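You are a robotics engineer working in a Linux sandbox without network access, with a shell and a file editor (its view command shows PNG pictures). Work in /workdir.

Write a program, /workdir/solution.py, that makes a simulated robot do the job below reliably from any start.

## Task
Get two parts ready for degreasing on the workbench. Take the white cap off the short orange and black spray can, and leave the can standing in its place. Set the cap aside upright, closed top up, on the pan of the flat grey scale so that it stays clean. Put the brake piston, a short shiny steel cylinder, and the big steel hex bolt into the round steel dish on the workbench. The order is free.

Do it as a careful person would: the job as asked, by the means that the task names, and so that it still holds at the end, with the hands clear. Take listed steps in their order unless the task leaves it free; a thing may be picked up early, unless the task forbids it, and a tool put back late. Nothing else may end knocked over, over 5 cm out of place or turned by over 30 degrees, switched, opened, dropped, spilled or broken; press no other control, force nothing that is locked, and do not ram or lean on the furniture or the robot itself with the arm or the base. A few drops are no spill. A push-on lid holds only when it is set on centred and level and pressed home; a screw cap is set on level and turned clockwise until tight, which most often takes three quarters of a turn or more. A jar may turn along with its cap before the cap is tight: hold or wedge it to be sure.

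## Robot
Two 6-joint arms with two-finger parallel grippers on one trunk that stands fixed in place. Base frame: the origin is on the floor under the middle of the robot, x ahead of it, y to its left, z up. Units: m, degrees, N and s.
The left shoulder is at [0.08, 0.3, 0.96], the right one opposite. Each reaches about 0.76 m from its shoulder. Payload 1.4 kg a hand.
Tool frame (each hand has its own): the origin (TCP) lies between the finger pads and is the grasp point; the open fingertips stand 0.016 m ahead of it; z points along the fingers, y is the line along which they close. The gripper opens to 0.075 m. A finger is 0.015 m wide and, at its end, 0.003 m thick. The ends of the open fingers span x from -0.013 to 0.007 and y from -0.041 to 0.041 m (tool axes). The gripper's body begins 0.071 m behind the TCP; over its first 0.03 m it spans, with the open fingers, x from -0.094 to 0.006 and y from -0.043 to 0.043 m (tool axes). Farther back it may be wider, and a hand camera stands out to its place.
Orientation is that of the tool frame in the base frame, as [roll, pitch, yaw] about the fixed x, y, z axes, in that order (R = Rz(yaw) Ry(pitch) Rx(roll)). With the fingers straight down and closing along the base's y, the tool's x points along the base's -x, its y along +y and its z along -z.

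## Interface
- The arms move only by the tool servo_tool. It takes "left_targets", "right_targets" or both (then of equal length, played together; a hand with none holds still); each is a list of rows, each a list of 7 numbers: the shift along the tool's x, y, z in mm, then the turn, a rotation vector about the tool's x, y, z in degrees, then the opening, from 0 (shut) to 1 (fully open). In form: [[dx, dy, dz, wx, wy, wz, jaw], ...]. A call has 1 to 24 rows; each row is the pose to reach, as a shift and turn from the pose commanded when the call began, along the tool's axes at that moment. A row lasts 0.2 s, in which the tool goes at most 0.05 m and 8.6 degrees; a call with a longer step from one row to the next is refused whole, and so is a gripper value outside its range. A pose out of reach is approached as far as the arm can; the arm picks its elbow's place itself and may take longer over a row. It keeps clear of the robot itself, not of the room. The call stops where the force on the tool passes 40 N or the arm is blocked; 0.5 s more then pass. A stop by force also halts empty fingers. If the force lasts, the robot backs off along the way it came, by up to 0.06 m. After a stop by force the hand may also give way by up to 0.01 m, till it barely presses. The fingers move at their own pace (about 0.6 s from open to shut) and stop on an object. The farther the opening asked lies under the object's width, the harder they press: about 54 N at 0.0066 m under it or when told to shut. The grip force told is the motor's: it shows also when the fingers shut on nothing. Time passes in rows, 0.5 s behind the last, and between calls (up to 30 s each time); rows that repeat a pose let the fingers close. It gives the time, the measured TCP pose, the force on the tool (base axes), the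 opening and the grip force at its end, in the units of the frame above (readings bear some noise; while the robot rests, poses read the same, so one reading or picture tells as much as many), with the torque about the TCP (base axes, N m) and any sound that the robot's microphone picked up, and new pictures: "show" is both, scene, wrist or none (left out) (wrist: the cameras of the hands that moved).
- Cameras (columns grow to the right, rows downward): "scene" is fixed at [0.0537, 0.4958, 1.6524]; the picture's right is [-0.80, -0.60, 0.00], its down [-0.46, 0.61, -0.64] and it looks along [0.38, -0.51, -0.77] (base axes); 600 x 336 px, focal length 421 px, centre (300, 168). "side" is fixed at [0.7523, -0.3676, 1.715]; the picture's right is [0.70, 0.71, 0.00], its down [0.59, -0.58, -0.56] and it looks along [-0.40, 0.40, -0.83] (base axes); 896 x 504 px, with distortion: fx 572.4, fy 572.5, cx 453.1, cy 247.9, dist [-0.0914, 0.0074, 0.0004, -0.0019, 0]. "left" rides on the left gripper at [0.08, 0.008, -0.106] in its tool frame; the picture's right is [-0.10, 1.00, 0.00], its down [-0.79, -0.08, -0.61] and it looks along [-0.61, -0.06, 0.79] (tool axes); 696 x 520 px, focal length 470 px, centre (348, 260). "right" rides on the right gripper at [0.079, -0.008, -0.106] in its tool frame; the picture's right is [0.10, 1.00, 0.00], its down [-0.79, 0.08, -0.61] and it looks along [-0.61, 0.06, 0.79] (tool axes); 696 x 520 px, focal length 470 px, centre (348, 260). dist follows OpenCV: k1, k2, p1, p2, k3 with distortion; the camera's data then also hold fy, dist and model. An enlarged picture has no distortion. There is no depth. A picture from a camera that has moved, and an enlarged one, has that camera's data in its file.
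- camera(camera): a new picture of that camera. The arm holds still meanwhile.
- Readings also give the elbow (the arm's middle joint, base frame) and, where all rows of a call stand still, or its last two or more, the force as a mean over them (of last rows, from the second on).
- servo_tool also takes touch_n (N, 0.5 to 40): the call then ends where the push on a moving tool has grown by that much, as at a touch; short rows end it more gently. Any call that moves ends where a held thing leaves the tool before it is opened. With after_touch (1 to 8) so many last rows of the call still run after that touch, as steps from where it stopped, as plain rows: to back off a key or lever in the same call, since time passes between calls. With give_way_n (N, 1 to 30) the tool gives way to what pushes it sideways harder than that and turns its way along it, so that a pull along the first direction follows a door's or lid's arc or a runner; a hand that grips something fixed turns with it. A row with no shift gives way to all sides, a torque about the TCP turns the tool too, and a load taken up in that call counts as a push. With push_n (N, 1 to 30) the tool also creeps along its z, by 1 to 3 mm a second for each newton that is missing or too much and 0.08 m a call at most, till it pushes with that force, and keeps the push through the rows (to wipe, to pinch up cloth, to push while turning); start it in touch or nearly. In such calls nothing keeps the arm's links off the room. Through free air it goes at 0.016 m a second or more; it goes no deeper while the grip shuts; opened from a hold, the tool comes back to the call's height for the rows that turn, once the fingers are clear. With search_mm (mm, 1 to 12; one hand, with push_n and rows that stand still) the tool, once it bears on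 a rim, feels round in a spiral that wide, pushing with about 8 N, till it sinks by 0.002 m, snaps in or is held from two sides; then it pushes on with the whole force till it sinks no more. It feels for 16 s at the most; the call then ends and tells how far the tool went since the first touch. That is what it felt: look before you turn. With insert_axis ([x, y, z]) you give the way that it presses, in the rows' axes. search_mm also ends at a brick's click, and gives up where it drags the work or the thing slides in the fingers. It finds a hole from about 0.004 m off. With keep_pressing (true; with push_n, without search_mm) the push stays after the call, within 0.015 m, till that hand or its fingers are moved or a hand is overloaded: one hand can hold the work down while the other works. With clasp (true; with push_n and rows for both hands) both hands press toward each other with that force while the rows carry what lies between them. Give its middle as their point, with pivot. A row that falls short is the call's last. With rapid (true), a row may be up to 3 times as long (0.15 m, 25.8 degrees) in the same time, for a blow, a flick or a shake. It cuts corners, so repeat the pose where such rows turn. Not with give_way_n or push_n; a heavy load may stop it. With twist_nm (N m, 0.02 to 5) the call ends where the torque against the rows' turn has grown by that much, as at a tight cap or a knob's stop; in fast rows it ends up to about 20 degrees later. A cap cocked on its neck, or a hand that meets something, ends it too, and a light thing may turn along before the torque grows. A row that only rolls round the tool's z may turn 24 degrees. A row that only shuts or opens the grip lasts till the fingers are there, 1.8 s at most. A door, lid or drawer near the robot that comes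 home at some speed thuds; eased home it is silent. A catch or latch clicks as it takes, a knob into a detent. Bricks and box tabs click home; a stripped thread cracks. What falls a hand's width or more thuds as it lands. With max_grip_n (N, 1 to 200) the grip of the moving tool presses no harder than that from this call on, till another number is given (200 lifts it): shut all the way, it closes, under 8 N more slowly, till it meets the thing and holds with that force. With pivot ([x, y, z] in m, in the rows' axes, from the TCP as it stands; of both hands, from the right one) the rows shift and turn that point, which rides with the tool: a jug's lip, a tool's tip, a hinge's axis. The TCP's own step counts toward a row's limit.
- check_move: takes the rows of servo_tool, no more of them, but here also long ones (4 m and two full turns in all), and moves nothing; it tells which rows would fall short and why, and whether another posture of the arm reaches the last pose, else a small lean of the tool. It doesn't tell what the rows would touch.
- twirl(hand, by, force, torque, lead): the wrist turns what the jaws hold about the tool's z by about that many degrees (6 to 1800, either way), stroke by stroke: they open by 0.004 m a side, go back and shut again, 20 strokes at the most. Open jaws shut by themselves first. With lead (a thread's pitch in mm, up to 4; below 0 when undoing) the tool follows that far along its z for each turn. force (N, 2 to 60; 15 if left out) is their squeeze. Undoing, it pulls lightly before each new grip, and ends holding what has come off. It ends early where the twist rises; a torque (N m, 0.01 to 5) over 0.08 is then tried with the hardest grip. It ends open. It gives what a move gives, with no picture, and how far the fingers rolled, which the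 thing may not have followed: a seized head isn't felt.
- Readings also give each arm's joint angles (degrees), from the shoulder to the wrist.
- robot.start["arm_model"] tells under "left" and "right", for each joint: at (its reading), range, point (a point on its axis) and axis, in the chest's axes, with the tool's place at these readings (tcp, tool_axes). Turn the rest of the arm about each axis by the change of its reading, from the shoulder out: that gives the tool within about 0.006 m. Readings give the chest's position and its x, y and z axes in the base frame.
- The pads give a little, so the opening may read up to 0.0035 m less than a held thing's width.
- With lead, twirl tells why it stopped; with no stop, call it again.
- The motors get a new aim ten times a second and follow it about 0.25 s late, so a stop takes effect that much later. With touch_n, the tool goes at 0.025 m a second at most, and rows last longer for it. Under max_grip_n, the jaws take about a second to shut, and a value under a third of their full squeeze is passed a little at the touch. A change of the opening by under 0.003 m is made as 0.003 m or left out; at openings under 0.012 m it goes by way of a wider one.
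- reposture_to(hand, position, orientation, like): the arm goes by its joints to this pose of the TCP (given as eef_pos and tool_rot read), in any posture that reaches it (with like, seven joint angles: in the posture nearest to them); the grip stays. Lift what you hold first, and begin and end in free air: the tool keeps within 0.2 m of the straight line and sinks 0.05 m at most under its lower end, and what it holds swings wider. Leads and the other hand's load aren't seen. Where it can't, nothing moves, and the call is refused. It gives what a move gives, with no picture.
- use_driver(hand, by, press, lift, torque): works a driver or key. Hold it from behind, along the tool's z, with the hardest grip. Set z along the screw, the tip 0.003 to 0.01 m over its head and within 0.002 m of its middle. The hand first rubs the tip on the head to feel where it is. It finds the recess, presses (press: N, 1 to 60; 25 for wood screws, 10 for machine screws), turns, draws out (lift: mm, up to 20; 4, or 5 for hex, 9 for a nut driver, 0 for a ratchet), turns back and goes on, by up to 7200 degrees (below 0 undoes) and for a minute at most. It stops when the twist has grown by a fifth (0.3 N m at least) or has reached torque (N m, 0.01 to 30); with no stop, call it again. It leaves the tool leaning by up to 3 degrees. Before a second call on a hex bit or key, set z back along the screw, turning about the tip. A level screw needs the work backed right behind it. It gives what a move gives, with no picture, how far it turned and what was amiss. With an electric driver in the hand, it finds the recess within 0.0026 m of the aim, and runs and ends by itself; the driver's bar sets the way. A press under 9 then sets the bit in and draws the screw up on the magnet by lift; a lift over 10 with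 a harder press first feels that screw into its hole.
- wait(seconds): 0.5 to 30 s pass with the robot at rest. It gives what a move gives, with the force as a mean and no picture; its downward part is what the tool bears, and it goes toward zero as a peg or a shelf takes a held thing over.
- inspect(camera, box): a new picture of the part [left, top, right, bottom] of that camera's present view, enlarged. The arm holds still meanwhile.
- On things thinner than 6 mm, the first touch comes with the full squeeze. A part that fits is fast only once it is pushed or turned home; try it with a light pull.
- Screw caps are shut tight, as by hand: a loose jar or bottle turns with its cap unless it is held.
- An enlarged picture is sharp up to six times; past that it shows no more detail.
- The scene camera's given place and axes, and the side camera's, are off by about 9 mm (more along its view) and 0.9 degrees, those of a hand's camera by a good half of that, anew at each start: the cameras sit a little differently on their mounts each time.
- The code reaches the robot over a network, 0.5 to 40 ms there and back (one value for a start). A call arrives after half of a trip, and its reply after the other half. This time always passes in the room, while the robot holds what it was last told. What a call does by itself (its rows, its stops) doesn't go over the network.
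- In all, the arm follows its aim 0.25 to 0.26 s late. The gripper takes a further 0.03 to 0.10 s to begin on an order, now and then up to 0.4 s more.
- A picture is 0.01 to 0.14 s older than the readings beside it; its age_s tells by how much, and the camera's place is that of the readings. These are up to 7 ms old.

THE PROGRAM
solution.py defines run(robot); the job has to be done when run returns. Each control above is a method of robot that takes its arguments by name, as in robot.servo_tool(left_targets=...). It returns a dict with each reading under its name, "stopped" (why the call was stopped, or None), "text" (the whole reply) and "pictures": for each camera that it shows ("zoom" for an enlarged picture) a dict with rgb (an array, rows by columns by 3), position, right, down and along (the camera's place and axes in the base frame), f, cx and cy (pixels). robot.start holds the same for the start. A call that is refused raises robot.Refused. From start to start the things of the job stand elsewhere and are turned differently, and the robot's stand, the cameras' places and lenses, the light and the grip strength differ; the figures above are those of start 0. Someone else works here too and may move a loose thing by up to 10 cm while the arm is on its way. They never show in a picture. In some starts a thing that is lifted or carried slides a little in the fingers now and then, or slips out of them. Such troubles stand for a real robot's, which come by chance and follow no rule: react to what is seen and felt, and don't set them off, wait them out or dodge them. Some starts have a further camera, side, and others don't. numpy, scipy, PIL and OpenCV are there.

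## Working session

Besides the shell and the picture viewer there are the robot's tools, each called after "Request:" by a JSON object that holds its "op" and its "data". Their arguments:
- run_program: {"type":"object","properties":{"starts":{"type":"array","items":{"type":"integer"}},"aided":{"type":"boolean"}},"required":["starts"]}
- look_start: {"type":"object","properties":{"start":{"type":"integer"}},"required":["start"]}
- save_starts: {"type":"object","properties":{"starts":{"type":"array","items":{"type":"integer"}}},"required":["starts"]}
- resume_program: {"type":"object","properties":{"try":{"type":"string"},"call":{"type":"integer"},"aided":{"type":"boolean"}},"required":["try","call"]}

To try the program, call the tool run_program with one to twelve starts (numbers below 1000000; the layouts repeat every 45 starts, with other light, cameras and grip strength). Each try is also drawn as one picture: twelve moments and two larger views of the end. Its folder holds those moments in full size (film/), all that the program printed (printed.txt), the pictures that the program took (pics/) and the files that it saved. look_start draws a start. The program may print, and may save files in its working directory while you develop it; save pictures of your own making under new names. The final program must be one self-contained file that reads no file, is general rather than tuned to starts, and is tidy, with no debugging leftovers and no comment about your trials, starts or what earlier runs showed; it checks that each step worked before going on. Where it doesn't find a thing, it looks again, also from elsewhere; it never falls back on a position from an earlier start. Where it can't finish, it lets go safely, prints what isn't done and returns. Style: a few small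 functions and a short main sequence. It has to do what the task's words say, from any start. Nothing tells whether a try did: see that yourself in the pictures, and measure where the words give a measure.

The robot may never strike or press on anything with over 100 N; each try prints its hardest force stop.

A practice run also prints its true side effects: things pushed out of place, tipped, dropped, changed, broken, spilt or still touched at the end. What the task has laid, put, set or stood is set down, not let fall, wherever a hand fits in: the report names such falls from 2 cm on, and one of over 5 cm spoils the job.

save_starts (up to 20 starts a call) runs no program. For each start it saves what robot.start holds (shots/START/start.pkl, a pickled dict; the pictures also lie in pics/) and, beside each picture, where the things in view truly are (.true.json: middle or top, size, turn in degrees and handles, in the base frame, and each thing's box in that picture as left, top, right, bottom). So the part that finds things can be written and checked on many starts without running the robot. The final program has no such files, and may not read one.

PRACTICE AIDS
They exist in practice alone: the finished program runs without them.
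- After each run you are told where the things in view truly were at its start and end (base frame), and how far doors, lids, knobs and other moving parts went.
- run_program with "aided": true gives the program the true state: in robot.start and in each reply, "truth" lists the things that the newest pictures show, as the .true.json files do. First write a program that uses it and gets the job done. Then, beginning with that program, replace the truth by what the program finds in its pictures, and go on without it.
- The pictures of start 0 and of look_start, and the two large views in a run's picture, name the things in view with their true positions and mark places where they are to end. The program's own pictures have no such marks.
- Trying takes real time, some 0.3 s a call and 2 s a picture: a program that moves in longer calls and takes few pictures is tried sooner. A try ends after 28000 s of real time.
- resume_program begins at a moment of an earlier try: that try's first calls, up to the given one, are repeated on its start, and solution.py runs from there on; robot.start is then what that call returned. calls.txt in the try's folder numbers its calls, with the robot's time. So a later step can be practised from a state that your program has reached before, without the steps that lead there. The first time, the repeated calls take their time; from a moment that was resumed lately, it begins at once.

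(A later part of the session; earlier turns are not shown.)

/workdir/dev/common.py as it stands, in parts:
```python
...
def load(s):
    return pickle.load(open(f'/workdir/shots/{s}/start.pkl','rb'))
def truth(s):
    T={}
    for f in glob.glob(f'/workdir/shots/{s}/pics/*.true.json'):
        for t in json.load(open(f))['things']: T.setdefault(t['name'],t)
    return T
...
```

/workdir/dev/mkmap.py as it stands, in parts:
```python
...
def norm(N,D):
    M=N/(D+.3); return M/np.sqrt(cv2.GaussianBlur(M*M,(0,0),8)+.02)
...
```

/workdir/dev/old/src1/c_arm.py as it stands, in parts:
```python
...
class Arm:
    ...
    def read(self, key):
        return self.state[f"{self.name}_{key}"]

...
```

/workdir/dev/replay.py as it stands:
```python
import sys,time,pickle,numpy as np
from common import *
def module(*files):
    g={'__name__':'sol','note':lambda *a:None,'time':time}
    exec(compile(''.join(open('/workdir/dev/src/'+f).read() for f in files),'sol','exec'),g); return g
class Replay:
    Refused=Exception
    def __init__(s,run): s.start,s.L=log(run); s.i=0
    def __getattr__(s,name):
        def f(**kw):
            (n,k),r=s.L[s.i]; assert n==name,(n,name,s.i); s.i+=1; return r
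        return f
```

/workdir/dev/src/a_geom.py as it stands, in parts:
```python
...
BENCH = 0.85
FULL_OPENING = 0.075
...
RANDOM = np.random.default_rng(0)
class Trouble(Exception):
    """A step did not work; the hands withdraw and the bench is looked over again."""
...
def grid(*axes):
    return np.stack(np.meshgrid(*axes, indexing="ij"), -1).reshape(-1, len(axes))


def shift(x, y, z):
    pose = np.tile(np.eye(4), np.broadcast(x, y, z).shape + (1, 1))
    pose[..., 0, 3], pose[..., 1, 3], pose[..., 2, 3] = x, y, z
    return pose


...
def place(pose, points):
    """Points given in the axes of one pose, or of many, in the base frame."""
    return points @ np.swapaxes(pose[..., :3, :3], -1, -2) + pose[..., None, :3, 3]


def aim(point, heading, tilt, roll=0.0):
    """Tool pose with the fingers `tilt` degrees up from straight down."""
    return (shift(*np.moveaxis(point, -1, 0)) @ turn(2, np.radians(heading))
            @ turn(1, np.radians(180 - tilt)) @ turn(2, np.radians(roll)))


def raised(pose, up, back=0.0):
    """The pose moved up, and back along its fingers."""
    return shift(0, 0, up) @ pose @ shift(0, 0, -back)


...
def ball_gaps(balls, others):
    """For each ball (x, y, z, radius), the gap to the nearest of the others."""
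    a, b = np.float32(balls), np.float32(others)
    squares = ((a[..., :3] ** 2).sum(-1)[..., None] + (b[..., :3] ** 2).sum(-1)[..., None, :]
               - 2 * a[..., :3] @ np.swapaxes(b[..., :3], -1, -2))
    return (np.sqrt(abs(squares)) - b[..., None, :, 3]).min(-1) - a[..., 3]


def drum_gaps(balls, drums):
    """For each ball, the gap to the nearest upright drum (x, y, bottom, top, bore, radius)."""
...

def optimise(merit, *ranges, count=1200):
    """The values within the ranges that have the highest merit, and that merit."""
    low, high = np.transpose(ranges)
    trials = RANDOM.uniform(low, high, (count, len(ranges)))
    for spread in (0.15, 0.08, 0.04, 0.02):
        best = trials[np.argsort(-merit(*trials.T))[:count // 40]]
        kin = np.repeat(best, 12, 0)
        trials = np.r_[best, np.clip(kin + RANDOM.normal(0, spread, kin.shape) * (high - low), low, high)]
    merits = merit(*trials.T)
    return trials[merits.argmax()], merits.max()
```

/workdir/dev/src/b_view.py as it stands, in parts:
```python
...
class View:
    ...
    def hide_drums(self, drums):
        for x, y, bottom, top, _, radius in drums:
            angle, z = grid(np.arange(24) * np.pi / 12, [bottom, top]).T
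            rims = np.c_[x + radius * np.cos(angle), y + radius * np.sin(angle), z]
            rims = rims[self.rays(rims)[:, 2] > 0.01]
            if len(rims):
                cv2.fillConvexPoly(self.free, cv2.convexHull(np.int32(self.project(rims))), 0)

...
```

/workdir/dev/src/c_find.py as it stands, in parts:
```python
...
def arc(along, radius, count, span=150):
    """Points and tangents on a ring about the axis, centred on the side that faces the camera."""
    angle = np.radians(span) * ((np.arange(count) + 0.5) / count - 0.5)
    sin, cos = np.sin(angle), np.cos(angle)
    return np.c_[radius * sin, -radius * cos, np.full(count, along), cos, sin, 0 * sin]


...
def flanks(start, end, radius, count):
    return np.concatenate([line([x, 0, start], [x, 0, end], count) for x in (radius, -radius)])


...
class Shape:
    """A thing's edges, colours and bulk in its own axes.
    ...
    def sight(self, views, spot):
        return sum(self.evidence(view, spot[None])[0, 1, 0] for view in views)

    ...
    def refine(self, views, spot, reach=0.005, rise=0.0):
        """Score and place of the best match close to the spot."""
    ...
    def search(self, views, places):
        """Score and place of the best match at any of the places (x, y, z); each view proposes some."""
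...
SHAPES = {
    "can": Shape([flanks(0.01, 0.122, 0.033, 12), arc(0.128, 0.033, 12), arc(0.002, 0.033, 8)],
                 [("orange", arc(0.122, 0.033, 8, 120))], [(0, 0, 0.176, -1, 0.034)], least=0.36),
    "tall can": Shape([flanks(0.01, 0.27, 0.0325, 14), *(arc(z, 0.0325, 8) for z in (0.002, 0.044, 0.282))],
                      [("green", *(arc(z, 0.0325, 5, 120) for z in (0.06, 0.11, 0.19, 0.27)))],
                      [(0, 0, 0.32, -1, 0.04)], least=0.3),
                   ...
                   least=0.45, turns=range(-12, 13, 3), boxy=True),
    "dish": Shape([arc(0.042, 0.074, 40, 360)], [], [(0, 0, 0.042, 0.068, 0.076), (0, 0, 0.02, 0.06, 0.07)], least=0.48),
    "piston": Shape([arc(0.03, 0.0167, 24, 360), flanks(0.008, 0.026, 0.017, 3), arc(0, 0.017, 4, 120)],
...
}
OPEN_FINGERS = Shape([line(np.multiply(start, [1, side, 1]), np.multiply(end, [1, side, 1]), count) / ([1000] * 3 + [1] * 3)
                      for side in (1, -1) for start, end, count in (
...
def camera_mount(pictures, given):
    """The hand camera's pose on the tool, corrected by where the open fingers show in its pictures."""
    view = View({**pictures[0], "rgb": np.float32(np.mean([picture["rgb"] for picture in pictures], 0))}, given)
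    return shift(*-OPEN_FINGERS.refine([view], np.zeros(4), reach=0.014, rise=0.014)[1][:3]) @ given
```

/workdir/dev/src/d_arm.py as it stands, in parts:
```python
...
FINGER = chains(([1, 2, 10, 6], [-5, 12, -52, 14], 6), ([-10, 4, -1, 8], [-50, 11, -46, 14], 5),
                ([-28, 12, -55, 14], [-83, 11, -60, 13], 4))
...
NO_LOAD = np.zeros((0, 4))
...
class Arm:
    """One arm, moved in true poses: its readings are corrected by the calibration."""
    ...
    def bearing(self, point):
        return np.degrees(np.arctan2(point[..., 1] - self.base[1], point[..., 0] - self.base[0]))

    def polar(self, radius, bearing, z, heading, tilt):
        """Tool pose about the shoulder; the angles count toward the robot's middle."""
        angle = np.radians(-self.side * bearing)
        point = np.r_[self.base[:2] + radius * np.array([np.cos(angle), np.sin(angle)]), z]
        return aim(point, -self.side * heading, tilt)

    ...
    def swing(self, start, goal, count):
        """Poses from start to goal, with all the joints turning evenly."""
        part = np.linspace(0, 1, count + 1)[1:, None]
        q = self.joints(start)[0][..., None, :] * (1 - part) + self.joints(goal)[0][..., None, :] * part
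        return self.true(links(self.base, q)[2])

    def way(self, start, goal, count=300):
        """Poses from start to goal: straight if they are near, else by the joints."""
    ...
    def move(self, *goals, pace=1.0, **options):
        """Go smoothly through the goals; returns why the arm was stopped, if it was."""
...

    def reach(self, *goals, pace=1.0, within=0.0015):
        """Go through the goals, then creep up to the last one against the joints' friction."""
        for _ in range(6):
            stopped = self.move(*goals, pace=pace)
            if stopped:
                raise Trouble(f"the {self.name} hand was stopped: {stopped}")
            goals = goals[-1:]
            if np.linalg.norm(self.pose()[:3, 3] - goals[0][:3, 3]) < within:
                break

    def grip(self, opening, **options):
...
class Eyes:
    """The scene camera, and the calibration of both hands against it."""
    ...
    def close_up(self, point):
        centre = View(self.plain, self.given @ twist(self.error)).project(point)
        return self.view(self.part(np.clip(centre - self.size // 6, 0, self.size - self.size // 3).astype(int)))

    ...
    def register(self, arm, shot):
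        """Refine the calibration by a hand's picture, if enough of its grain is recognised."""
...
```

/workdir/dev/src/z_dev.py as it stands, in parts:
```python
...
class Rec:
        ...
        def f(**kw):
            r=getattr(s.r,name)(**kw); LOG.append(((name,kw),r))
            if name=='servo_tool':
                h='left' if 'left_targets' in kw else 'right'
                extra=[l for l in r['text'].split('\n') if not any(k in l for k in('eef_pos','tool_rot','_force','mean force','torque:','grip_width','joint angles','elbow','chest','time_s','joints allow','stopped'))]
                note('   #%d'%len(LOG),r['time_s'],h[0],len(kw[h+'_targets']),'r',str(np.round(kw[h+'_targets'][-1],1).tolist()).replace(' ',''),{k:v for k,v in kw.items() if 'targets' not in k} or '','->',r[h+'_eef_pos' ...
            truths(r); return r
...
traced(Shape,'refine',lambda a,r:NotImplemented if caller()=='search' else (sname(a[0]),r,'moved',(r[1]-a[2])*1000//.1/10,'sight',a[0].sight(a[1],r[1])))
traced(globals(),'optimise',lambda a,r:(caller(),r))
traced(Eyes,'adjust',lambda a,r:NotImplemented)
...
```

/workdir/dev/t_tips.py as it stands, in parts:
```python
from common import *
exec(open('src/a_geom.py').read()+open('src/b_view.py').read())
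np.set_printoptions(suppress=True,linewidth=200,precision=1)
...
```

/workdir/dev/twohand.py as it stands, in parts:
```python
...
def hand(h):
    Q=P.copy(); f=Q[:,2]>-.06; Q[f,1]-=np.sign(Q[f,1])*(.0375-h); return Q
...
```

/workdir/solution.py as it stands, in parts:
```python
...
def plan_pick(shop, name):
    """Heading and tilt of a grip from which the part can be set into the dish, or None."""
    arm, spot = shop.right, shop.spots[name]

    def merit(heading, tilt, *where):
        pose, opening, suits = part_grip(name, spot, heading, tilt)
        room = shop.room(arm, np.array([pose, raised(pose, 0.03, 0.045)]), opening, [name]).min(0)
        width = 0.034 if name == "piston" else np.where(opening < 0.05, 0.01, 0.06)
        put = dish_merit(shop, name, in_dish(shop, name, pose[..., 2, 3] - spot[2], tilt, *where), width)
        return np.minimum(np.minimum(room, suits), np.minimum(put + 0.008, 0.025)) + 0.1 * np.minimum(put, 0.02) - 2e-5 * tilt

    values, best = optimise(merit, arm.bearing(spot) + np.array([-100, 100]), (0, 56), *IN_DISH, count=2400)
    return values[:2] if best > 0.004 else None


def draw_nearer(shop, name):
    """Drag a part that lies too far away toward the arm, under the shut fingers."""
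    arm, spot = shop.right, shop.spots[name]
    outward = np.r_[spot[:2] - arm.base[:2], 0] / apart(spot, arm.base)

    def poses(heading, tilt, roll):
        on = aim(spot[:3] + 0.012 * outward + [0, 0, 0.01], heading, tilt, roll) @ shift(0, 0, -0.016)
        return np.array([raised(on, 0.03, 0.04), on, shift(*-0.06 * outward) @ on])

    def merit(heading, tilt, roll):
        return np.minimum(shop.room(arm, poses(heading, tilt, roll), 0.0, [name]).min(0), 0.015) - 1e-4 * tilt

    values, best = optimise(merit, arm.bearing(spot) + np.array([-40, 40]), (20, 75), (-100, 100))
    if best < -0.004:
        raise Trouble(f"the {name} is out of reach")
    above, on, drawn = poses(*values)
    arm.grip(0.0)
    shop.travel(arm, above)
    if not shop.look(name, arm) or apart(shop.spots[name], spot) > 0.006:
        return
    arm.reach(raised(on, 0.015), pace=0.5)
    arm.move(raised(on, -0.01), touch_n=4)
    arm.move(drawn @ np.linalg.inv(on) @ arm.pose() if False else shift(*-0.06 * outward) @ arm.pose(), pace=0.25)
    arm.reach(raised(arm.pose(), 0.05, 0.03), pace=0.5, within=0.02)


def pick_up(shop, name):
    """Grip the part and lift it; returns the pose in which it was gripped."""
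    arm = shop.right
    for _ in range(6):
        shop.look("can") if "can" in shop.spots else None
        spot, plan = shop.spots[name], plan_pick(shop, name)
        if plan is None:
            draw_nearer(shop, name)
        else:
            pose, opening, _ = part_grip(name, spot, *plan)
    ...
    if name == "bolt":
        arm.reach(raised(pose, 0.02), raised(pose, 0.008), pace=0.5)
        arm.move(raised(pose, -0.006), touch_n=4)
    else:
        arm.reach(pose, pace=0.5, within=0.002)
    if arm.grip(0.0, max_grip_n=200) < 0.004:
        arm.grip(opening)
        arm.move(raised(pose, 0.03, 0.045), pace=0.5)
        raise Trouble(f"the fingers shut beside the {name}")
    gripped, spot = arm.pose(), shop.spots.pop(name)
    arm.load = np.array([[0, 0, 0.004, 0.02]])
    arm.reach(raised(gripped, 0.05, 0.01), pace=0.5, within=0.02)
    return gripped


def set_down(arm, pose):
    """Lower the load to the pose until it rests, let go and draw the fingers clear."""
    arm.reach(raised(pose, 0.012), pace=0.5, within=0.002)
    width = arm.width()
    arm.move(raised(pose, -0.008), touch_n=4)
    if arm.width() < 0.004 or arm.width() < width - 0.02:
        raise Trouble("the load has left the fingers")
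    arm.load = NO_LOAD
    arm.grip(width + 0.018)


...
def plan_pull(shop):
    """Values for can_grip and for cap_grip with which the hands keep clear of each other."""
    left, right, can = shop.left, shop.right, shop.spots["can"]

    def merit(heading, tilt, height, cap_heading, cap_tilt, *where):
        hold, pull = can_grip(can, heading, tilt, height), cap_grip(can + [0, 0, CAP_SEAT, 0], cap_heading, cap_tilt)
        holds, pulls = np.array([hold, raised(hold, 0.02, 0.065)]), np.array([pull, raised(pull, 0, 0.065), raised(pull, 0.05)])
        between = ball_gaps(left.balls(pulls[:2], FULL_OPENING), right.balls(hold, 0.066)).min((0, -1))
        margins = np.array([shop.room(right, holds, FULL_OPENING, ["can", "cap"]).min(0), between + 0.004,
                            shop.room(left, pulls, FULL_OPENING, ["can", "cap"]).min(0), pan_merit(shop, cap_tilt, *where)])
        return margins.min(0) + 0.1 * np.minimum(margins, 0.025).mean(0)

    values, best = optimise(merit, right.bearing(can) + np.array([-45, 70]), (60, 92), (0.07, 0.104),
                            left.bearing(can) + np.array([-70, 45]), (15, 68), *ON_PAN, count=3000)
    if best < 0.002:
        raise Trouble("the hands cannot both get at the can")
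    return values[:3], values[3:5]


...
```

```bash
cd /workdir/dev; python - <<'E'
s=open('src/a_geom.py').read()
a=s.index('def optimise(')
s=s[:a]+'''def minimise(cost, *ranges, count):
    """The values within the ranges that cost least; cost takes an array for each of them."""
    low, high = np.transpose(ranges)
    trials = RANDOM.uniform(low, high, (count, len(ranges)))
    for spread in (0.15, 0.08, 0.04, 0.02):
        best = trials[np.argsort(cost(*trials.T))[:count // 40]]
        kin = np.repeat(best, 12, 0)
        trials = np.r_[best, np.clip(kin + RANDOM.normal(0, spread, kin.shape) * (high - low), low, high)]
    return trials[cost(*trials.T).argmin()]


def plan(margins, *ranges, count=2400):
    """Values that make all the margins good (1 is ample, 0 is none), and the least margin."""
    def cost(*values):
        short = np.maximum(1 - np.array(margins(*values)), 0)
        return (short ** 2 + 10 * np.maximum(short - 0.8, 0)).sum(0)

    values = minimise(cost, *ranges, count=count)
    return values, min(margins(*values))
'''
open('src/a_geom.py','w').write(s)

s=open('src/d_arm.py').read()
s=s.replace('''        """Go through the goals, then creep up to the last one against the joints' friction."""
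        for _ in range(6):''','''        """Go through the goals, then creep up to the last one; `within` may differ along the tool's axes."""
        for _ in range(5):''').replace("within=0.0015):","within=0.02):")
s=s.replace('''            if np.linalg.norm(self.pose()[:3, 3] - goals[0][:3, 3]) < within:
                break
''','''            if np.all(abs(np.linalg.solve(self.pose(), goals[0])[:3, 3]) < within):
                break

    def lower(self, pose):
        """Feel the way down to the pose; friction can pass for a touch, so an early one is tried again."""
        for _ in range(3):
            if not self.move(raised(pose, -0.007), touch_n=4) or self.pose()[2, 3] < pose[2, 3] + 0.004:
                break

    def holds(self):
        return self.opening == 0 and self.width() > 0.004

    def take_load(self, balls):
        self.load = np.c_[place(np.linalg.inv(self.pose()), balls[:, :3]), balls[:, 3]]
''')
open('src/d_arm.py','w').write(s)

s=open('src/c_find.py').read()
s=s.replace("[(0, 0, 0.042, 0.068, 0.076), (0, 0, 0.02, 0.06, 0.07)]","[(0, 0, 0.042, 0.068, 0.076), (0, 0, 0.027, 0.062, 0.07)]")
s=s.replace('''OPEN_FINGERS =''','''CAPPED_CAN = Shape([flanks(0.06, 0.168, 0.033, 16), arc(0.128, 0.033, 14), arc(0.1745, 0.0318, 14)],
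                   [("orange", arc(0.122, 0.033, 8, 120))])
OPEN_FINGERS =''')
open('src/c_find.py','w').write(s)
E
cat > src/e_shop.py <<'E'


# ---------------------------------------------------------------- the bench

PARK = (0.16, -10, 1.04, -10, 25)
TOUR = [(0.27, 20, 1.02, 20, 10), (0.28, 45, 1.04, 50, 15), (0.30, 35, 1.06, 10, 20), (0.30, 0, 1.06, 25, 20),
        (0.22, 25, 1.04, 25, 25)]
CAP_SEAT, PAN_HEIGHT, DISH_FLOOR = 0.13, 0.033, 0.014


def places_round(centre, reach, z=BENCH):
    offsets = grid(*[np.arange(-reach, reach, 0.003)] * 2)
    offsets = offsets[np.linalg.norm(offsets, axis=1) < reach]
    return np.c_[centre[:2] + offsets, np.full(len(offsets), z)]


def apart(a, b):
    return np.linalg.norm(a[..., :2] - b[..., :2], axis=-1)


class Workshop:
    """Both arms, the cameras, and where the things on the bench were last seen."""

    def __init__(self, robot):
        readings = dict(robot.start)
        self.left, self.right = self.arms = Arm(robot, readings, "left", 1), Arm(robot, readings, "right", -1)
        self.eyes, self.spots = Eyes(robot, self.arms), {}

    def spot(self, name):
        if name not in self.spots:
            raise Trouble(f"the {name} is not to be found")
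        return self.spots[name]

    def drums(self, names):
        return [drum for name, spot in self.spots.items() if name in names for drum in SHAPES[name].drums(spot)]

    def room(self, arm, poses, opening=None, touching=()):
        """Least distance of the arm from the things, the bench and the other arm.

        `touching` names the things that the hand is after; its fingers and load may then meet the bench.
        """
        balls, other = arm.balls(poses, opening), self.left if arm is self.right else self.right
        gaps = np.minimum(drum_gaps(balls, self.drums(set(SHAPES) - set(touching))), ball_gaps(balls, other.balls()))
        heights = (balls[..., 2] - balls[..., 3] - BENCH)[..., 2 * len(FINGER) + len(arm.load) if touching else 0:]
        return np.minimum(gaps.min(-1), heights.min(-1))

    def margins(self, arm, poses, opening, *touching):
        """How roomy and how easy to reach a series of poses is."""
        poses = np.array(poses)
        return [self.room(arm, poses, opening, touching).min(0) / 0.02, arm.slack(poses).min(0) / 0.04]

    def travel(self, arm, goal, within=0.006):
        """Take the arm to the goal by a short way that keeps clear of everything known."""
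        start, wanted = arm.pose(), 0.025 if len(arm.load) else 0.04

        def vias(up, back, goal_up, goal_back):
            angles = np.radians([arm.bearing(start[:3, 3]), arm.bearing(goal[:3, 3])])
            return np.array([shift(-b * np.cos(angle), -b * np.sin(angle), u) @ end
                             for end, angle, u, b in zip((start, goal), angles, (up, goal_up), (back, goal_back))])

        def path(first, second):
            return np.concatenate([arm.swing(start, first, 6), arm.swing(first, second, 14), arm.swing(second, goal, 6)], -3)

        def cost(*values):
            poses = path(*vias(*values))
            lengths = 0.003 + np.linalg.norm(np.gradient(poses[..., :3, 3], axis=-2), axis=-1)
            squeeze = 3 * np.maximum(1 - self.room(arm, poses) / wanted, 0)
            return (lengths * (1 + squeeze ** 3)).sum(-1) + 100 * np.maximum(-arm.slack(vias(*values)), 0).sum(0)

        tightest = min(wanted, *self.room(arm, np.array([start, goal]))) - 0.002
        if self.room(arm, arm.way(start, goal, 30)).min() > tightest:
            return arm.reach(goal, within=within)
        stops = vias(*minimise(cost, *[(0, 0.16), (0, 0.22)] * 2, count=160))
        if self.room(arm, path(*stops)).min() < min(0.008, tightest - 0.003):
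            raise Trouble(f"there is no clear way for the {arm.name} hand")
        arm.reach(*stops, goal, within=within)

    def park(self, arm):
        if apart(arm.pose()[:3, 3], arm.polar(*PARK)[:3, 3]) > 0.02:
            self.travel(arm, arm.polar(*PARK), within=0.02)

    def tour(self, arm):
        """The hand's pictures of the bench from a few sides; they also calibrate the arm."""
        shots = []
        for pose in (arm.polar(*values) for values in TOUR):
            if self.room(arm, pose) > 0.03:
                self.travel(arm, pose, within=0.02)
                shots.append(arm.shot())
        self.park(arm)
        if not self.eyes.samples[arm]:
            arm.mount = camera_mount([shot[0] for shot in shots], arm.mount)
        for shot in shots:
            self.eyes.register(arm, shot)
        return [(arm, shot) for shot in shots]

    def haunts(self, name):
        """The sets of places where a thing may be, the likeliest first."""
        if name == "cap":
            if "can" in self.spots:
                yield places_round(self.spots["can"], 0.01, BENCH + CAP_SEAT)
            if "scale" in self.spots:
                yield places_round(self.spots["scale"], 0.08, BENCH + PAN_HEIGHT)
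        if name in ("piston", "bolt") and "dish" in self.spots:
            yield places_round(self.spots["dish"], 0.046, BENCH + DISH_FLOOR)
        bench = places_round(np.array([0.4, 0.0]), 0.6)
        yield bench[(bench[:, 0] > 0.27) & (np.hypot(bench[:, 0] - 0.06, abs(bench[:, 1]) - 0.3) < 0.8)]

    def survey(self):
        """Find all the things afresh."""
        for arm in self.arms:
            self.park(arm)
        whole = self.eyes.whole()
        shots = self.tour(self.left) + self.tour(self.right)
        views = [self.eyes.view(whole)] + [arm.view(*shot) for arm, shot in shots[::-1]]
        self.spots = {}
        for name, shape in SHAPES.items():
            score, spot = max((shape.search(views, places) for places in self.haunts(name)), key=lambda match: match[0])
            if score > shape.least:
                self.spots[name] = spot
            if name in ("cap", "piston"):
                for view in views:
                    view.hide_drums(self.drums({"can", "tall can", "cap", "piston"}))

    def look(self, name, arm=None):
        """Look at a thing again and follow it if it was moved; returns whether it was seen."""
        shape, spot, views = SHAPES[name], self.spot(name), []
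        if arm:
            shot = arm.shot()
            self.eyes.register(arm, shot)
            views.append(arm.view(*shot))
        views.append(self.eyes.close_up(spot[:3]))
        views[-1].hide_drums(self.drums({"can", "tall can"} - {name}))
        score, spot = shape.refine(views, spot, reach=0.012)
        seen = score > 0.7 * shape.least
        if not seen and shape.sight(views, spot) > 0.25:
            score, spot = shape.search(views, places_round(spot, 0.13, spot[2]))
            seen = score > shape.least
        if seen:
            self.spots[name] = spot
        return seen

    def glance(self):
        """Check where the things stand that a passing arm could hit."""
        for name in ("can", "dish"):
            if name in self.spots:
                self.look(name)
E
cat > src/f_job.py <<'E'


# ---------------------------------------------------------------- piston and bolt

IN_DISH = (-80, 80), (-0.04, 0.04), (-0.04, 0.04)


def set_down(arm, pose):
    """Lower the load to the pose until it rests, and let go of it."""
    arm.reach(raised(pose, 0.018), pace=0.5, within=0.003)
    arm.lower(pose)
    if not arm.holds():
        raise Trouble("the load has left the fingers")
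    arm.load = NO_LOAD
    arm.grip(arm.width() + 0.014)


def part_grip(name, spot, heading, tilt):
    """Pose and opening for gripping the part, and the margin by which that grip suits it."""
    if name == "piston":
        return aim(spot[:3] + [0, 0, 0.021], heading, tilt), 0.064 + 0 * heading, 1 + 0 * heading
    skew = abs((heading - np.degrees(spot[3]) + 90) % 180 - 90)
    by_ends = skew > 60
    along = np.multiply.outer(np.where(by_ends, 0, 0.004), [np.cos(spot[3]), np.sin(spot[3]), 0])
    pose = aim(spot[:3] + along + [0, 0, 0.008], heading, tilt) @ shift(-0.001, 0, -0.01)
    return pose, np.where(by_ends, FULL_OPENING, 0.04), np.where(by_ends, 0.4 - (90 - skew) / 20, 1.1 - skew / 38)


def in_dish(shop, height, tilt, swing, x, y):
    """Pose that rests a part, held at that height above its foot, x and y from the dish's middle."""
    dish = shop.spot("dish")
    point = dish[:3] + np.stack(np.broadcast_arrays(x, y, DISH_FLOOR + height), -1)
    return aim(point, shop.right.bearing(dish) + swing, tilt)


def dish_margins(shop, name, width, *values):
    """The piston goes to one side of the dish and leaves the middle to the bolt."""
    pose = in_dish(shop, *values)
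    off = apart(pose[..., :3, 3], shop.spots["dish"])
    room, slack = shop.margins(shop.right, [pose, raised(pose, 0.045)], width + 0.014, name)
    return [1.5 * room + 0.3, slack, np.minimum(off / 0.03, (0.044 - off) / 0.01) if name == "piston" else (0.04 - off) / 0.02]


def plan_pick(shop, name):
    """Heading and tilt of a grip from which the part can be set into the dish, or None."""
    arm, spot = shop.right, shop.spot(name)

    def margins(heading, tilt, *where):
        pose, opening, suits = part_grip(name, spot, heading, tilt)
        width = 0.034 if name == "piston" else np.where(opening < 0.05, 0.01, 0.06)
        return [suits, 1 - tilt / 200, *shop.margins(arm, [pose, raised(pose, 0.03, 0.045)], opening, name),
                *dish_margins(shop, name, width, pose[..., 2, 3] - spot[2], tilt, *where)]

    values, least = plan(margins, arm.bearing(spot) + np.array([-100, 100]), (0, 56), *IN_DISH)
    return values[:2] if least > 0.12 else None


def draw_nearer(shop, name):
    """Drag a part that lies too far away toward the arm, under the shut fingers."""
    arm, spot = shop.right, shop.spots[name]
    outward = np.r_[spot[:2] - arm.base[:2], 0] / apart(spot, arm.base)

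    def poses(heading, tilt, roll):
        on = aim(spot[:3] + 0.012 * outward + [0, 0, 0.009], heading, tilt, roll) @ shift(0, 0, -0.016)
        return raised(on, 0.025, 0.045), on, shift(*-0.07 * outward) @ on

    def margins(heading, tilt, roll):
        return [1 - tilt / 120, *shop.margins(arm, poses(heading, tilt, roll), 0.0, name)]

    values, least = plan(margins, arm.bearing(spot) + np.array([-40, 40]), (20, 75), (-100, 100))
    if least < 0:
        raise Trouble(f"the {name} is out of reach")
    above, on, drawn = poses(*values)
    arm.grip(0.0)
    shop.travel(arm, above)
    if shop.look(name, arm) and apart(shop.spots[name], spot) < 0.008:
        arm.reach(raised(on, 0.018), pace=0.5, within=0.003)
        arm.lower(on)
        arm.move(shift(*-0.07 * outward) @ arm.pose(), pace=0.2)
        arm.reach(raised(arm.pose(), 0.04, 0.04), pace=0.5)


def approach(shop, name):
    """Bring the open fingers over the part, wherever it is by then; returns the pose for gripping it."""
    arm = shop.right
    for _ in range(6):
        shop.glance()
        before, grip = shop.spot(name), plan_pick(shop, name)
        if grip is None:
            draw_nearer(shop, name)
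        else:
            pose, opening, _ = part_grip(name, before, *grip)
            arm.grip(opening)
            shop.travel(arm, raised(pose, 0.03, 0.045))
        if not shop.look(name, arm):
            raise Trouble(f"the {name} is no longer in sight")
        now = shop.spots[name]
        if grip is not None and apart(now, before) < 0.01 and np.cos(now[3] - before[3]) > 0.985:
            return part_grip(name, now, *grip)[0]
    raise Trouble(f"the {name} cannot be gripped where it lies")


def pick_up(shop, name):
    """Grip the part and lift it; returns the pose in which it was gripped."""
    arm, pose = shop.right, approach(shop, name)
    if name == "bolt":
        arm.reach(raised(pose, 0.02), raised(pose, 0.012), pace=0.5, within=0.003)
        arm.lower(pose)
    else:
        arm.reach(pose, pace=0.5, within=0.003)
    arm.grip(0.0, max_grip_n=200)
    if not arm.holds():
        raise Trouble(f"the fingers shut beside the {name}")
    gripped, spot = arm.pose(), shop.spots.pop(name)
    if name == "bolt":
        along = gripped[:3, 1] if arm.width() > 0.04 else np.cross(gripped[:3, 1], [0, 0, 1])
        middle = place(gripped, np.array([[0.001, 0, 0.01]]))
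        arm.take_load(np.c_[middle + np.linspace(-0.026, 0.026, 5)[:, None] * along, np.full(5, 0.009)])
    else:
        arm.take_load(np.array([[*gripped[:2, 3], spot[2] + 0.015, 0.019]]))
    arm.reach(raised(gripped, 0.045, 0.01), pace=0.5)
    return gripped, spot


def over_dish(shop, name, height, tilt):
    """Carry the part over the dish, wherever that is by then; returns the pose for setting it down."""
    arm = shop.right
    shop.glance()
    for _ in range(4):
        before = shop.spots["dish"]
        where, least = plan(lambda *where: dish_margins(shop, name, arm.width(), height, tilt, *where), *IN_DISH)
        if least < -0.3:
            break
        shop.travel(arm, raised(in_dish(shop, height, tilt, *where), 0.045))
        if not shop.look("dish", arm):
            break
        if apart(shop.spots["dish"], before) < 0.01:
            return in_dish(shop, height, tilt, *where)
    raise Trouble("the dish is out of sight or reach")


def put_in_dish(shop, name):
    arm = shop.right
    gripped, spot = pick_up(shop, name)
    try:
        pose = over_dish(shop, name, gripped[2, 3] - spot[2], np.degrees(np.arccos(-gripped[2, 2])))
    except Trouble:
        if arm.holds():
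            shop.travel(arm, raised(gripped, 0.045))
            set_down(arm, gripped)
        raise
    set_down(arm, pose)
    heading = np.arctan2(pose[1, 1], pose[0, 1]) - np.pi / 2
    shop.spots[name] = np.r_[pose[:2, 3], BENCH + DISH_FLOOR, heading]
    arm.reach(raised(arm.pose(), 0.06), pace=0.5)


# ---------------------------------------------------------------- the cap

ON_PAN = (-60, 60), (-0.025, 0.01)


def can_grip(can, heading, tilt, height):
    return aim(can[:3] + np.multiply.outer(height, [0, 0, 1]), heading, tilt) @ shift(0, 0, -0.003)


def cap_grip(cap, heading, tilt):
    return aim(cap[:3] + [0, 0, 0.031], heading, tilt) @ shift(0.002, 0, -0.002)


def on_pan(shop, tilt, heading, x):
    return shift(x, 0, PAN_HEIGHT) @ cap_grip(shop.spot("scale"), heading, tilt)


def pan_margins(shop, tilt, heading, x):
    pose = on_pan(shop, tilt, heading, x)
    room, slack = shop.margins(shop.left, [pose, raised(pose, 0.02, 0.065)], FULL_OPENING, "cap")
    return [2 * room, slack, 1 - abs(x) / 0.08, 1 - abs(heading) / 200]


def plan_pull(shop):
    """Values for can_grip and for cap_grip with which the hands keep clear of each other."""
    left, right, can = shop.left, shop.right, shop.spot("can")

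    def margins(heading, tilt, height, cap_heading, cap_tilt, *where):
        hold, pull = can_grip(can, heading, tilt, height), cap_grip(can + [0, 0, CAP_SEAT, 0], cap_heading, cap_tilt)
        pulls = [pull, raised(pull, 0, 0.075), raised(pull, 0.055)]
        between = ball_gaps(left.balls(np.array(pulls[:2]), FULL_OPENING), right.balls(hold, 0.066)).min((0, -1))
        return [between / 0.012 + 0.2, *shop.margins(right, [hold, raised(hold, 0.02, 0.075)], FULL_OPENING, "can", "cap"),
                *shop.margins(left, pulls, FULL_OPENING, "can", "cap"), *pan_margins(shop, cap_tilt, *where)]

    values, least = plan(margins, right.bearing(can) + np.array([-45, 70]), (60, 92), (0.07, 0.102),
                         left.bearing(can) + np.array([-70, 45]), (15, 68), *ON_PAN, count=3600)
    if least < 0:
        raise Trouble("the hands cannot both get at the can")
    return values[:3], values[3:5]


def close_in(arm, shape, spot, grip):
    """Bring the open fingers round the can or the cap in steps, each after a look with that hand."""
    for back in (0.045, 0.022, 0.0, 0.0):
        score, spot = shape.refine([arm.view(*arm.shot())], spot, reach=0.012, rise=0.008)
        if score < 0.3:
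            arm.reach(raised(arm.pose(), 0.0, 0.07), pace=0.3)
            raise Trouble("the can or its cap has been moved")
        arm.reach(raised(grip(spot), 0, back), pace=0.3, within=(0.003, 0.001, 0.004))


def carry_cap(shop, tilt):
    """Lift the gripped cap clear and stand it on the pan."""
    arm = shop.left
    del shop.spots["cap"]
    arm.take_load(np.array([[*arm.pose()[:3, 3] - [0, 0, 0.007], 0.037]]))
    arm.reach(raised(arm.pose(), 0.055), pace=0.15)
    shop.look("scale")
    pose = on_pan(shop, tilt, *plan(lambda *where: pan_margins(shop, tilt, *where), *ON_PAN)[0])
    shop.travel(arm, raised(pose, 0.035))
    set_down(arm, pose)
    shop.spots["cap"] = np.r_[pose[:2, 3], BENCH + PAN_HEIGHT, 0]
    arm.reach(raised(arm.pose(), 0.02, 0.065), pace=0.3)


def set_cap_aside(shop):
    left, right = shop.arms
    shop.park(right)
    right.grip(FULL_OPENING)
    shop.glance()
    hold, pull = plan_pull(shop)
    shop.travel(right, raised(can_grip(shop.spots["can"], *hold), 0.02, 0.075))
    close_in(right, CAPPED_CAN, shop.spots["can"], lambda can: can_grip(can, *hold))
    right.grip(0.0, max_grip_n=200)
    try:
        shop.travel(left, raised(cap_grip(shop.spots["can"] + [0, 0, CAP_SEAT, 0], *pull), 0, 0.075))
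        close_in(left, CAPPED_CAN, shop.spots["can"], lambda can: cap_grip(can + [0, 0, CAP_SEAT, 0], *pull))
        left.grip(0.0, max_grip_n=45)
        carry_cap(shop, pull[1])
    finally:
        right.grip(FULL_OPENING)
        right.reach(raised(right.pose(), 0.01, 0.075), pace=0.25)


def run(robot):
    shop = Workshop(robot)
    for arm in shop.arms:
        arm.move(raised(arm.pose(), 0.05))
        arm.move(aim(arm.pose()[:3, 3] + [0, 0, 0.04], 0, 15), arm.polar(*PARK))
    shop.survey()
    for step, *names in ((put_in_dish, "piston"), (put_in_dish, "bolt"), (set_cap_aside,)):
        try:
            step(shop, *names)
        except Trouble as trouble:
            print(trouble)
            break
    shop.survey()
E
sed -i "s/traced(globals(),'optimise',lambda a,r:(caller(),r))/traced(globals(),'plan',lambda a,r:(caller(),r[0],np.round(a[0](*r[0]),2)))\ntraced(globals(),'minimise',lambda a,r:(caller(),r) if caller()=='travel' else NotImplemented)/" src/z_dev.py
cat > t_plan.py <<'E'
from replay import *
g=module(*sorted(f for f in os.listdir('src') if f[0]<'x')); globals().update({k:v for k,v in g.items() if not k.startswith('__')})
TN={'brake piston':'piston','M10 hex bolt':'bolt','steel parts dish':'dish','scale pan':'scale','lid':'can'}
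np.set_printoptions(suppress=True,linewidth=220,precision=2)
LAST=[]; p0=plan
def plan2(m,*r,**k):
    v,l=p0(m,*r,**k); LAST[:]=[v,np.minimum(np.array(m(*v),float),.99)]; return v,l
g['plan']=plan2
class R: pass
def mk(s):
    r=R(); r.start=load(s); shop=Workshop(r); T=truth(s)
    for a in shop.arms: setp(a,a.polar(*PARK))
    for n,k in TN.items(): c=T[n].get('centre') or T[n]['top']; shop.spots[k]=np.r_[c[:2],BENCH,np.radians(T[n]['yaw'])*(k=='bolt')]
    shop.spots['tall can']=shop.spots['scale']+[.15,.015,0,0]; return shop
def setp(a,p): a.readings[a.name+'_eef_pos']=p[:3,3]; a.readings[a.name+'_tool_rot']=Rotation.from_matrix(p[:3,:3]).as_euler('xyz',degrees=True)
M=lambda:''.join('%d'%(m*10) if m>=0 else '-' for m in LAST[1])
if __name__=='__main__':
  for s in range(int(sys.argv[1]),30,2):
    try: shop=mk(s)
    except KeyError as e: print(s,e); continue
    arm=shop.right; row='%2d'%s
    for name in('piston','bolt'):
        sp=shop.spots[name]; gr=plan_pick(shop,name); v=LAST[0]; row+=f' | {name[0]} {"DRAG " if gr is None else ""}h{v[0]-arm.bearing(sp):.0f} t{v[1]:.0f} {M()}'
        pose,op,_=part_grip(name,sp,*v[:2]); w=.034 if name=='piston' else .01 if op<.05 else .06; del shop.spots[name]; setp(arm,pose)
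        if name=='bolt':
            row+=' ends' if w>.04 else ''
            along = pose[:3, 1] if w > 0.04 else np.cross(pose[:3, 1], [0, 0, 1]); arm.take_load(np.c_[place(pose,np.array([[.001,0,.01]])) + np.linspace(-0.026, 0.026, 5)[:, None] * along, np.full(5, 0.009)])
        else: arm.take_load(np.array([[*pose[:2,3],BENCH+.015,.019]]))
        wh,_=plan2(lambda *wh:dish_margins(shop,name,w,pose[2,3]-BENCH,v[1],*wh),*IN_DISH); row+=f' put {wh[0]:.0f} {wh[1]*1000:.0f},{wh[2]*1000:.0f} {M()}'
        put=in_dish(shop,pose[2,3]-BENCH,v[1],*wh); shop.spots[name]=np.r_[put[:2,3],BENCH+DISH_FLOOR,0]; arm.load=NO_LOAD; setp(arm,arm.polar(*PARK))
    try: plan_pull(shop)
    except Trouble: row+=' NOPULL'
    v=LAST[0]; c=shop.spots['can']; row+=f' | R {v[0]-arm.bearing(c):.0f} t{v[1]:.0f} z{v[2]*1000:.0f} L {v[3]-shop.left.bearing(c):.0f} t{v[4]:.0f} pan {v[5]:.0f} {M()}'
    print(row,flush=True)
E
python t_plan.py 0 > o1.txt & python t_plan.py 1 > o2.txt; wait; sort -n o1.txt o2.txt
```

```text
 0 | p h-1 t29 9899999 put -35 -27,13 999 | b h-19 t42 9799999 put 55 20,-8 999 | R 51 t81 z90 L -52 t67 pan -55 546999997
 1 | p h-11 t12 9999999 put -13 -32,-1 999 | b h31 t47 8778899 put 73 20,-6 999 | R 48 t85 z101 L -30 t68 pan -7 257989979
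 2 | p h23 t22 9899999 put 15 -30,-8 999 | b h8 t49 6764999 put -70 16,16 998 | R 57 t71 z74 L -51 t68 pan -48 787998987
 3 | p h2 t16 9999999 put 19 -29,-14 999 | b h-3 t37 3889999 ends put 12 8,1 999 | R 40 t82 z91 L -21 t68 pan 1 239999979
 4 | p h11 t47 9799999 put -19 31,-8 999 | b h10 t37 6889999 put 66 -20,4 999 | R 52 t76 z87 L -54 t61 pan 13 887999989
 5 | p h-3 t32 9899999 put -19 31,-8 999 | b h5 t12 9999999 put 63 -20,4 999 | R 53 t70 z75 L -54 t62 pan -45 899999987
 6 | p h-39 t9 9999999 put -5 -33,6 999 | b h7 t33 3855999 ends put -4 3,-1 999 | R 55 t70 z73 L -54 t67 pan 14 998999979
 7 | p h1 t34 9899999 put 14 30,8 999 | b DRAG h-2 t52 372-899 ends put 14 -11,-3 599 | R 54 t71 z76 L -53 t57 pan -14 898999989
 8 | p h2 t17 9999999 put -28 -31,9 999 | b h-1 t42 9799999 put 74 18,-9 999 | R 58 t71 z77 L -48 t60 pan 19 597979989
 9 | p h13 t31 9899999 put -17 31,-3 999 | b h-8 t28 9899999 put 67 -20,3 999 | R 57 t72 z82 L -51 t56 pan 11 897999999
10 | p h-3 t46 9799999 put -29 29,-10 999 | b DRAG h-12 t53 270-999 ends put -22 -10,2 499 | R 56 t71 z74 L -56 t64 pan -11 988999979
11 | p h-17 t18 9989999 put 52 -9,-30 999 | b DRAG h67 t35 1831999 put -36 8,18 999 | R 37 t76 z86 L -55 t62 pan -3 679999979
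12 | p h1 t8 9999999 put 13 -25,-18 999 | b h-17 t41 5767999 put -66 16,12 999 | R 65 t78 z85 L -38 t67 pan -52 743979977
13 | p h13 t19 9999999 put -24 -31,11 999 | b h0 t37 9899999 put 72 18,-6 999 | R 57 t78 z90 L -53 t68 pan -55 775989997
14 | p h-69 t49 9789999 put 69 12,28 999 | b h-22 t35 8899999 put -16 -7,-20 999 | R 63 t70 z72 L -43 t62 pan 10 877999989
15 | p h-2 t14 9999999 put 5 -29,-12 999 | b h12 t49 9769998 put -70 17,11 999 | R 58 t75 z82 L -51 t68 pan -55 776999897
16 | p h11 t24 9899999 put 23 -25,-18 999 | b h4 t48 9769999 put -66 17,12 999 | R 47 t80 z90 L -33 t67 pan -56 358999997
17 | p h-2 t50 9787999 put 21 27,15 999 | b DRAG h-18 t52 071-999 put 63 -9,-14 999 | R 22 t90 z102 L -30 t68 pan -54 101909977
18 | p h26 t18 9999999 put -29 -30,10 999 | b h-34 t37 9899999 put 69 19,-7 999 | R 56 t70 z74 L -53 t66 pan 7 998999989
19 | p h8 t19 9999999 put 54 -11,-32 999 | b h58 t46 3798999 put -65 12,15 999 | R 60 t75 z80 L -41 t68 pan 8 565899979
20 | p h7 t32 9899999 put 0 -31,-12 999 | b DRAG h13 t53 17-1899 ends put -15 13,1 999 | R 38 t81 z90 L -56 t65 pan -15 449999969
21 | p h15 t11 9999999 put 17 -24,-21 999 | b h-30 t41 9799999 put -60 13,15 999 | R 56 t71 z75 L -53 t60 pan 0 898999989
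22 | p h-13 t28 9899999 put 8 -31,-10 999 | b h-13 t34 9899999 put -69 17,13 999 | R 46 t84 z98 L -36 t68 pan 9 359999969
23 | p h30 t49 9799888 put -0 -27,-3 889 | b h-6 t52 2717949 ends put 0 -2,-0 769 | R 56 t78 z87 L -54 t66 pan -3 766989989
24 | p h-2 t11 9999999 put -49 -27,18 999 | b h9 t40 9799999 put 55 15,-13 999 | R 44 t79 z88 L -36 t68 pan -51 359989897
25 | p h-3 t15 9999999 put -50 -24,20 999 | b h32 t19 9999999 put -6 9,-17 999 | R 56 t77 z87 L -46 t59 pan -6 575989999
26 | p h-0 t38 9899999 put 6 32,3 999 | b h-21 t48 6776999 put -48 -19,-7 999 | R 49 t71 z76 L -52 t56 pan 21 999999998
27 | p h24 t18 9999999 put 45 -25,-23 999 | b h-1 t33 8899999 put -54 13,12 999 | R 57 t70 z76 L -52 t68 pan 16 897999979
28 | p h3 t18 9999999 put 46 -19,-25 999 | b h-13 t40 2726999 ends put 41 8,11 999 | R 47 t83 z92 L -14 t68 pan 5 327969979
29 | p h-4 t46 9799999 put 52 13,28 999 | b h-9 t40 6789999 put 8 -8,-18 999 | R 29 t86 z102 L -33 t42 pan 3 449999999
```

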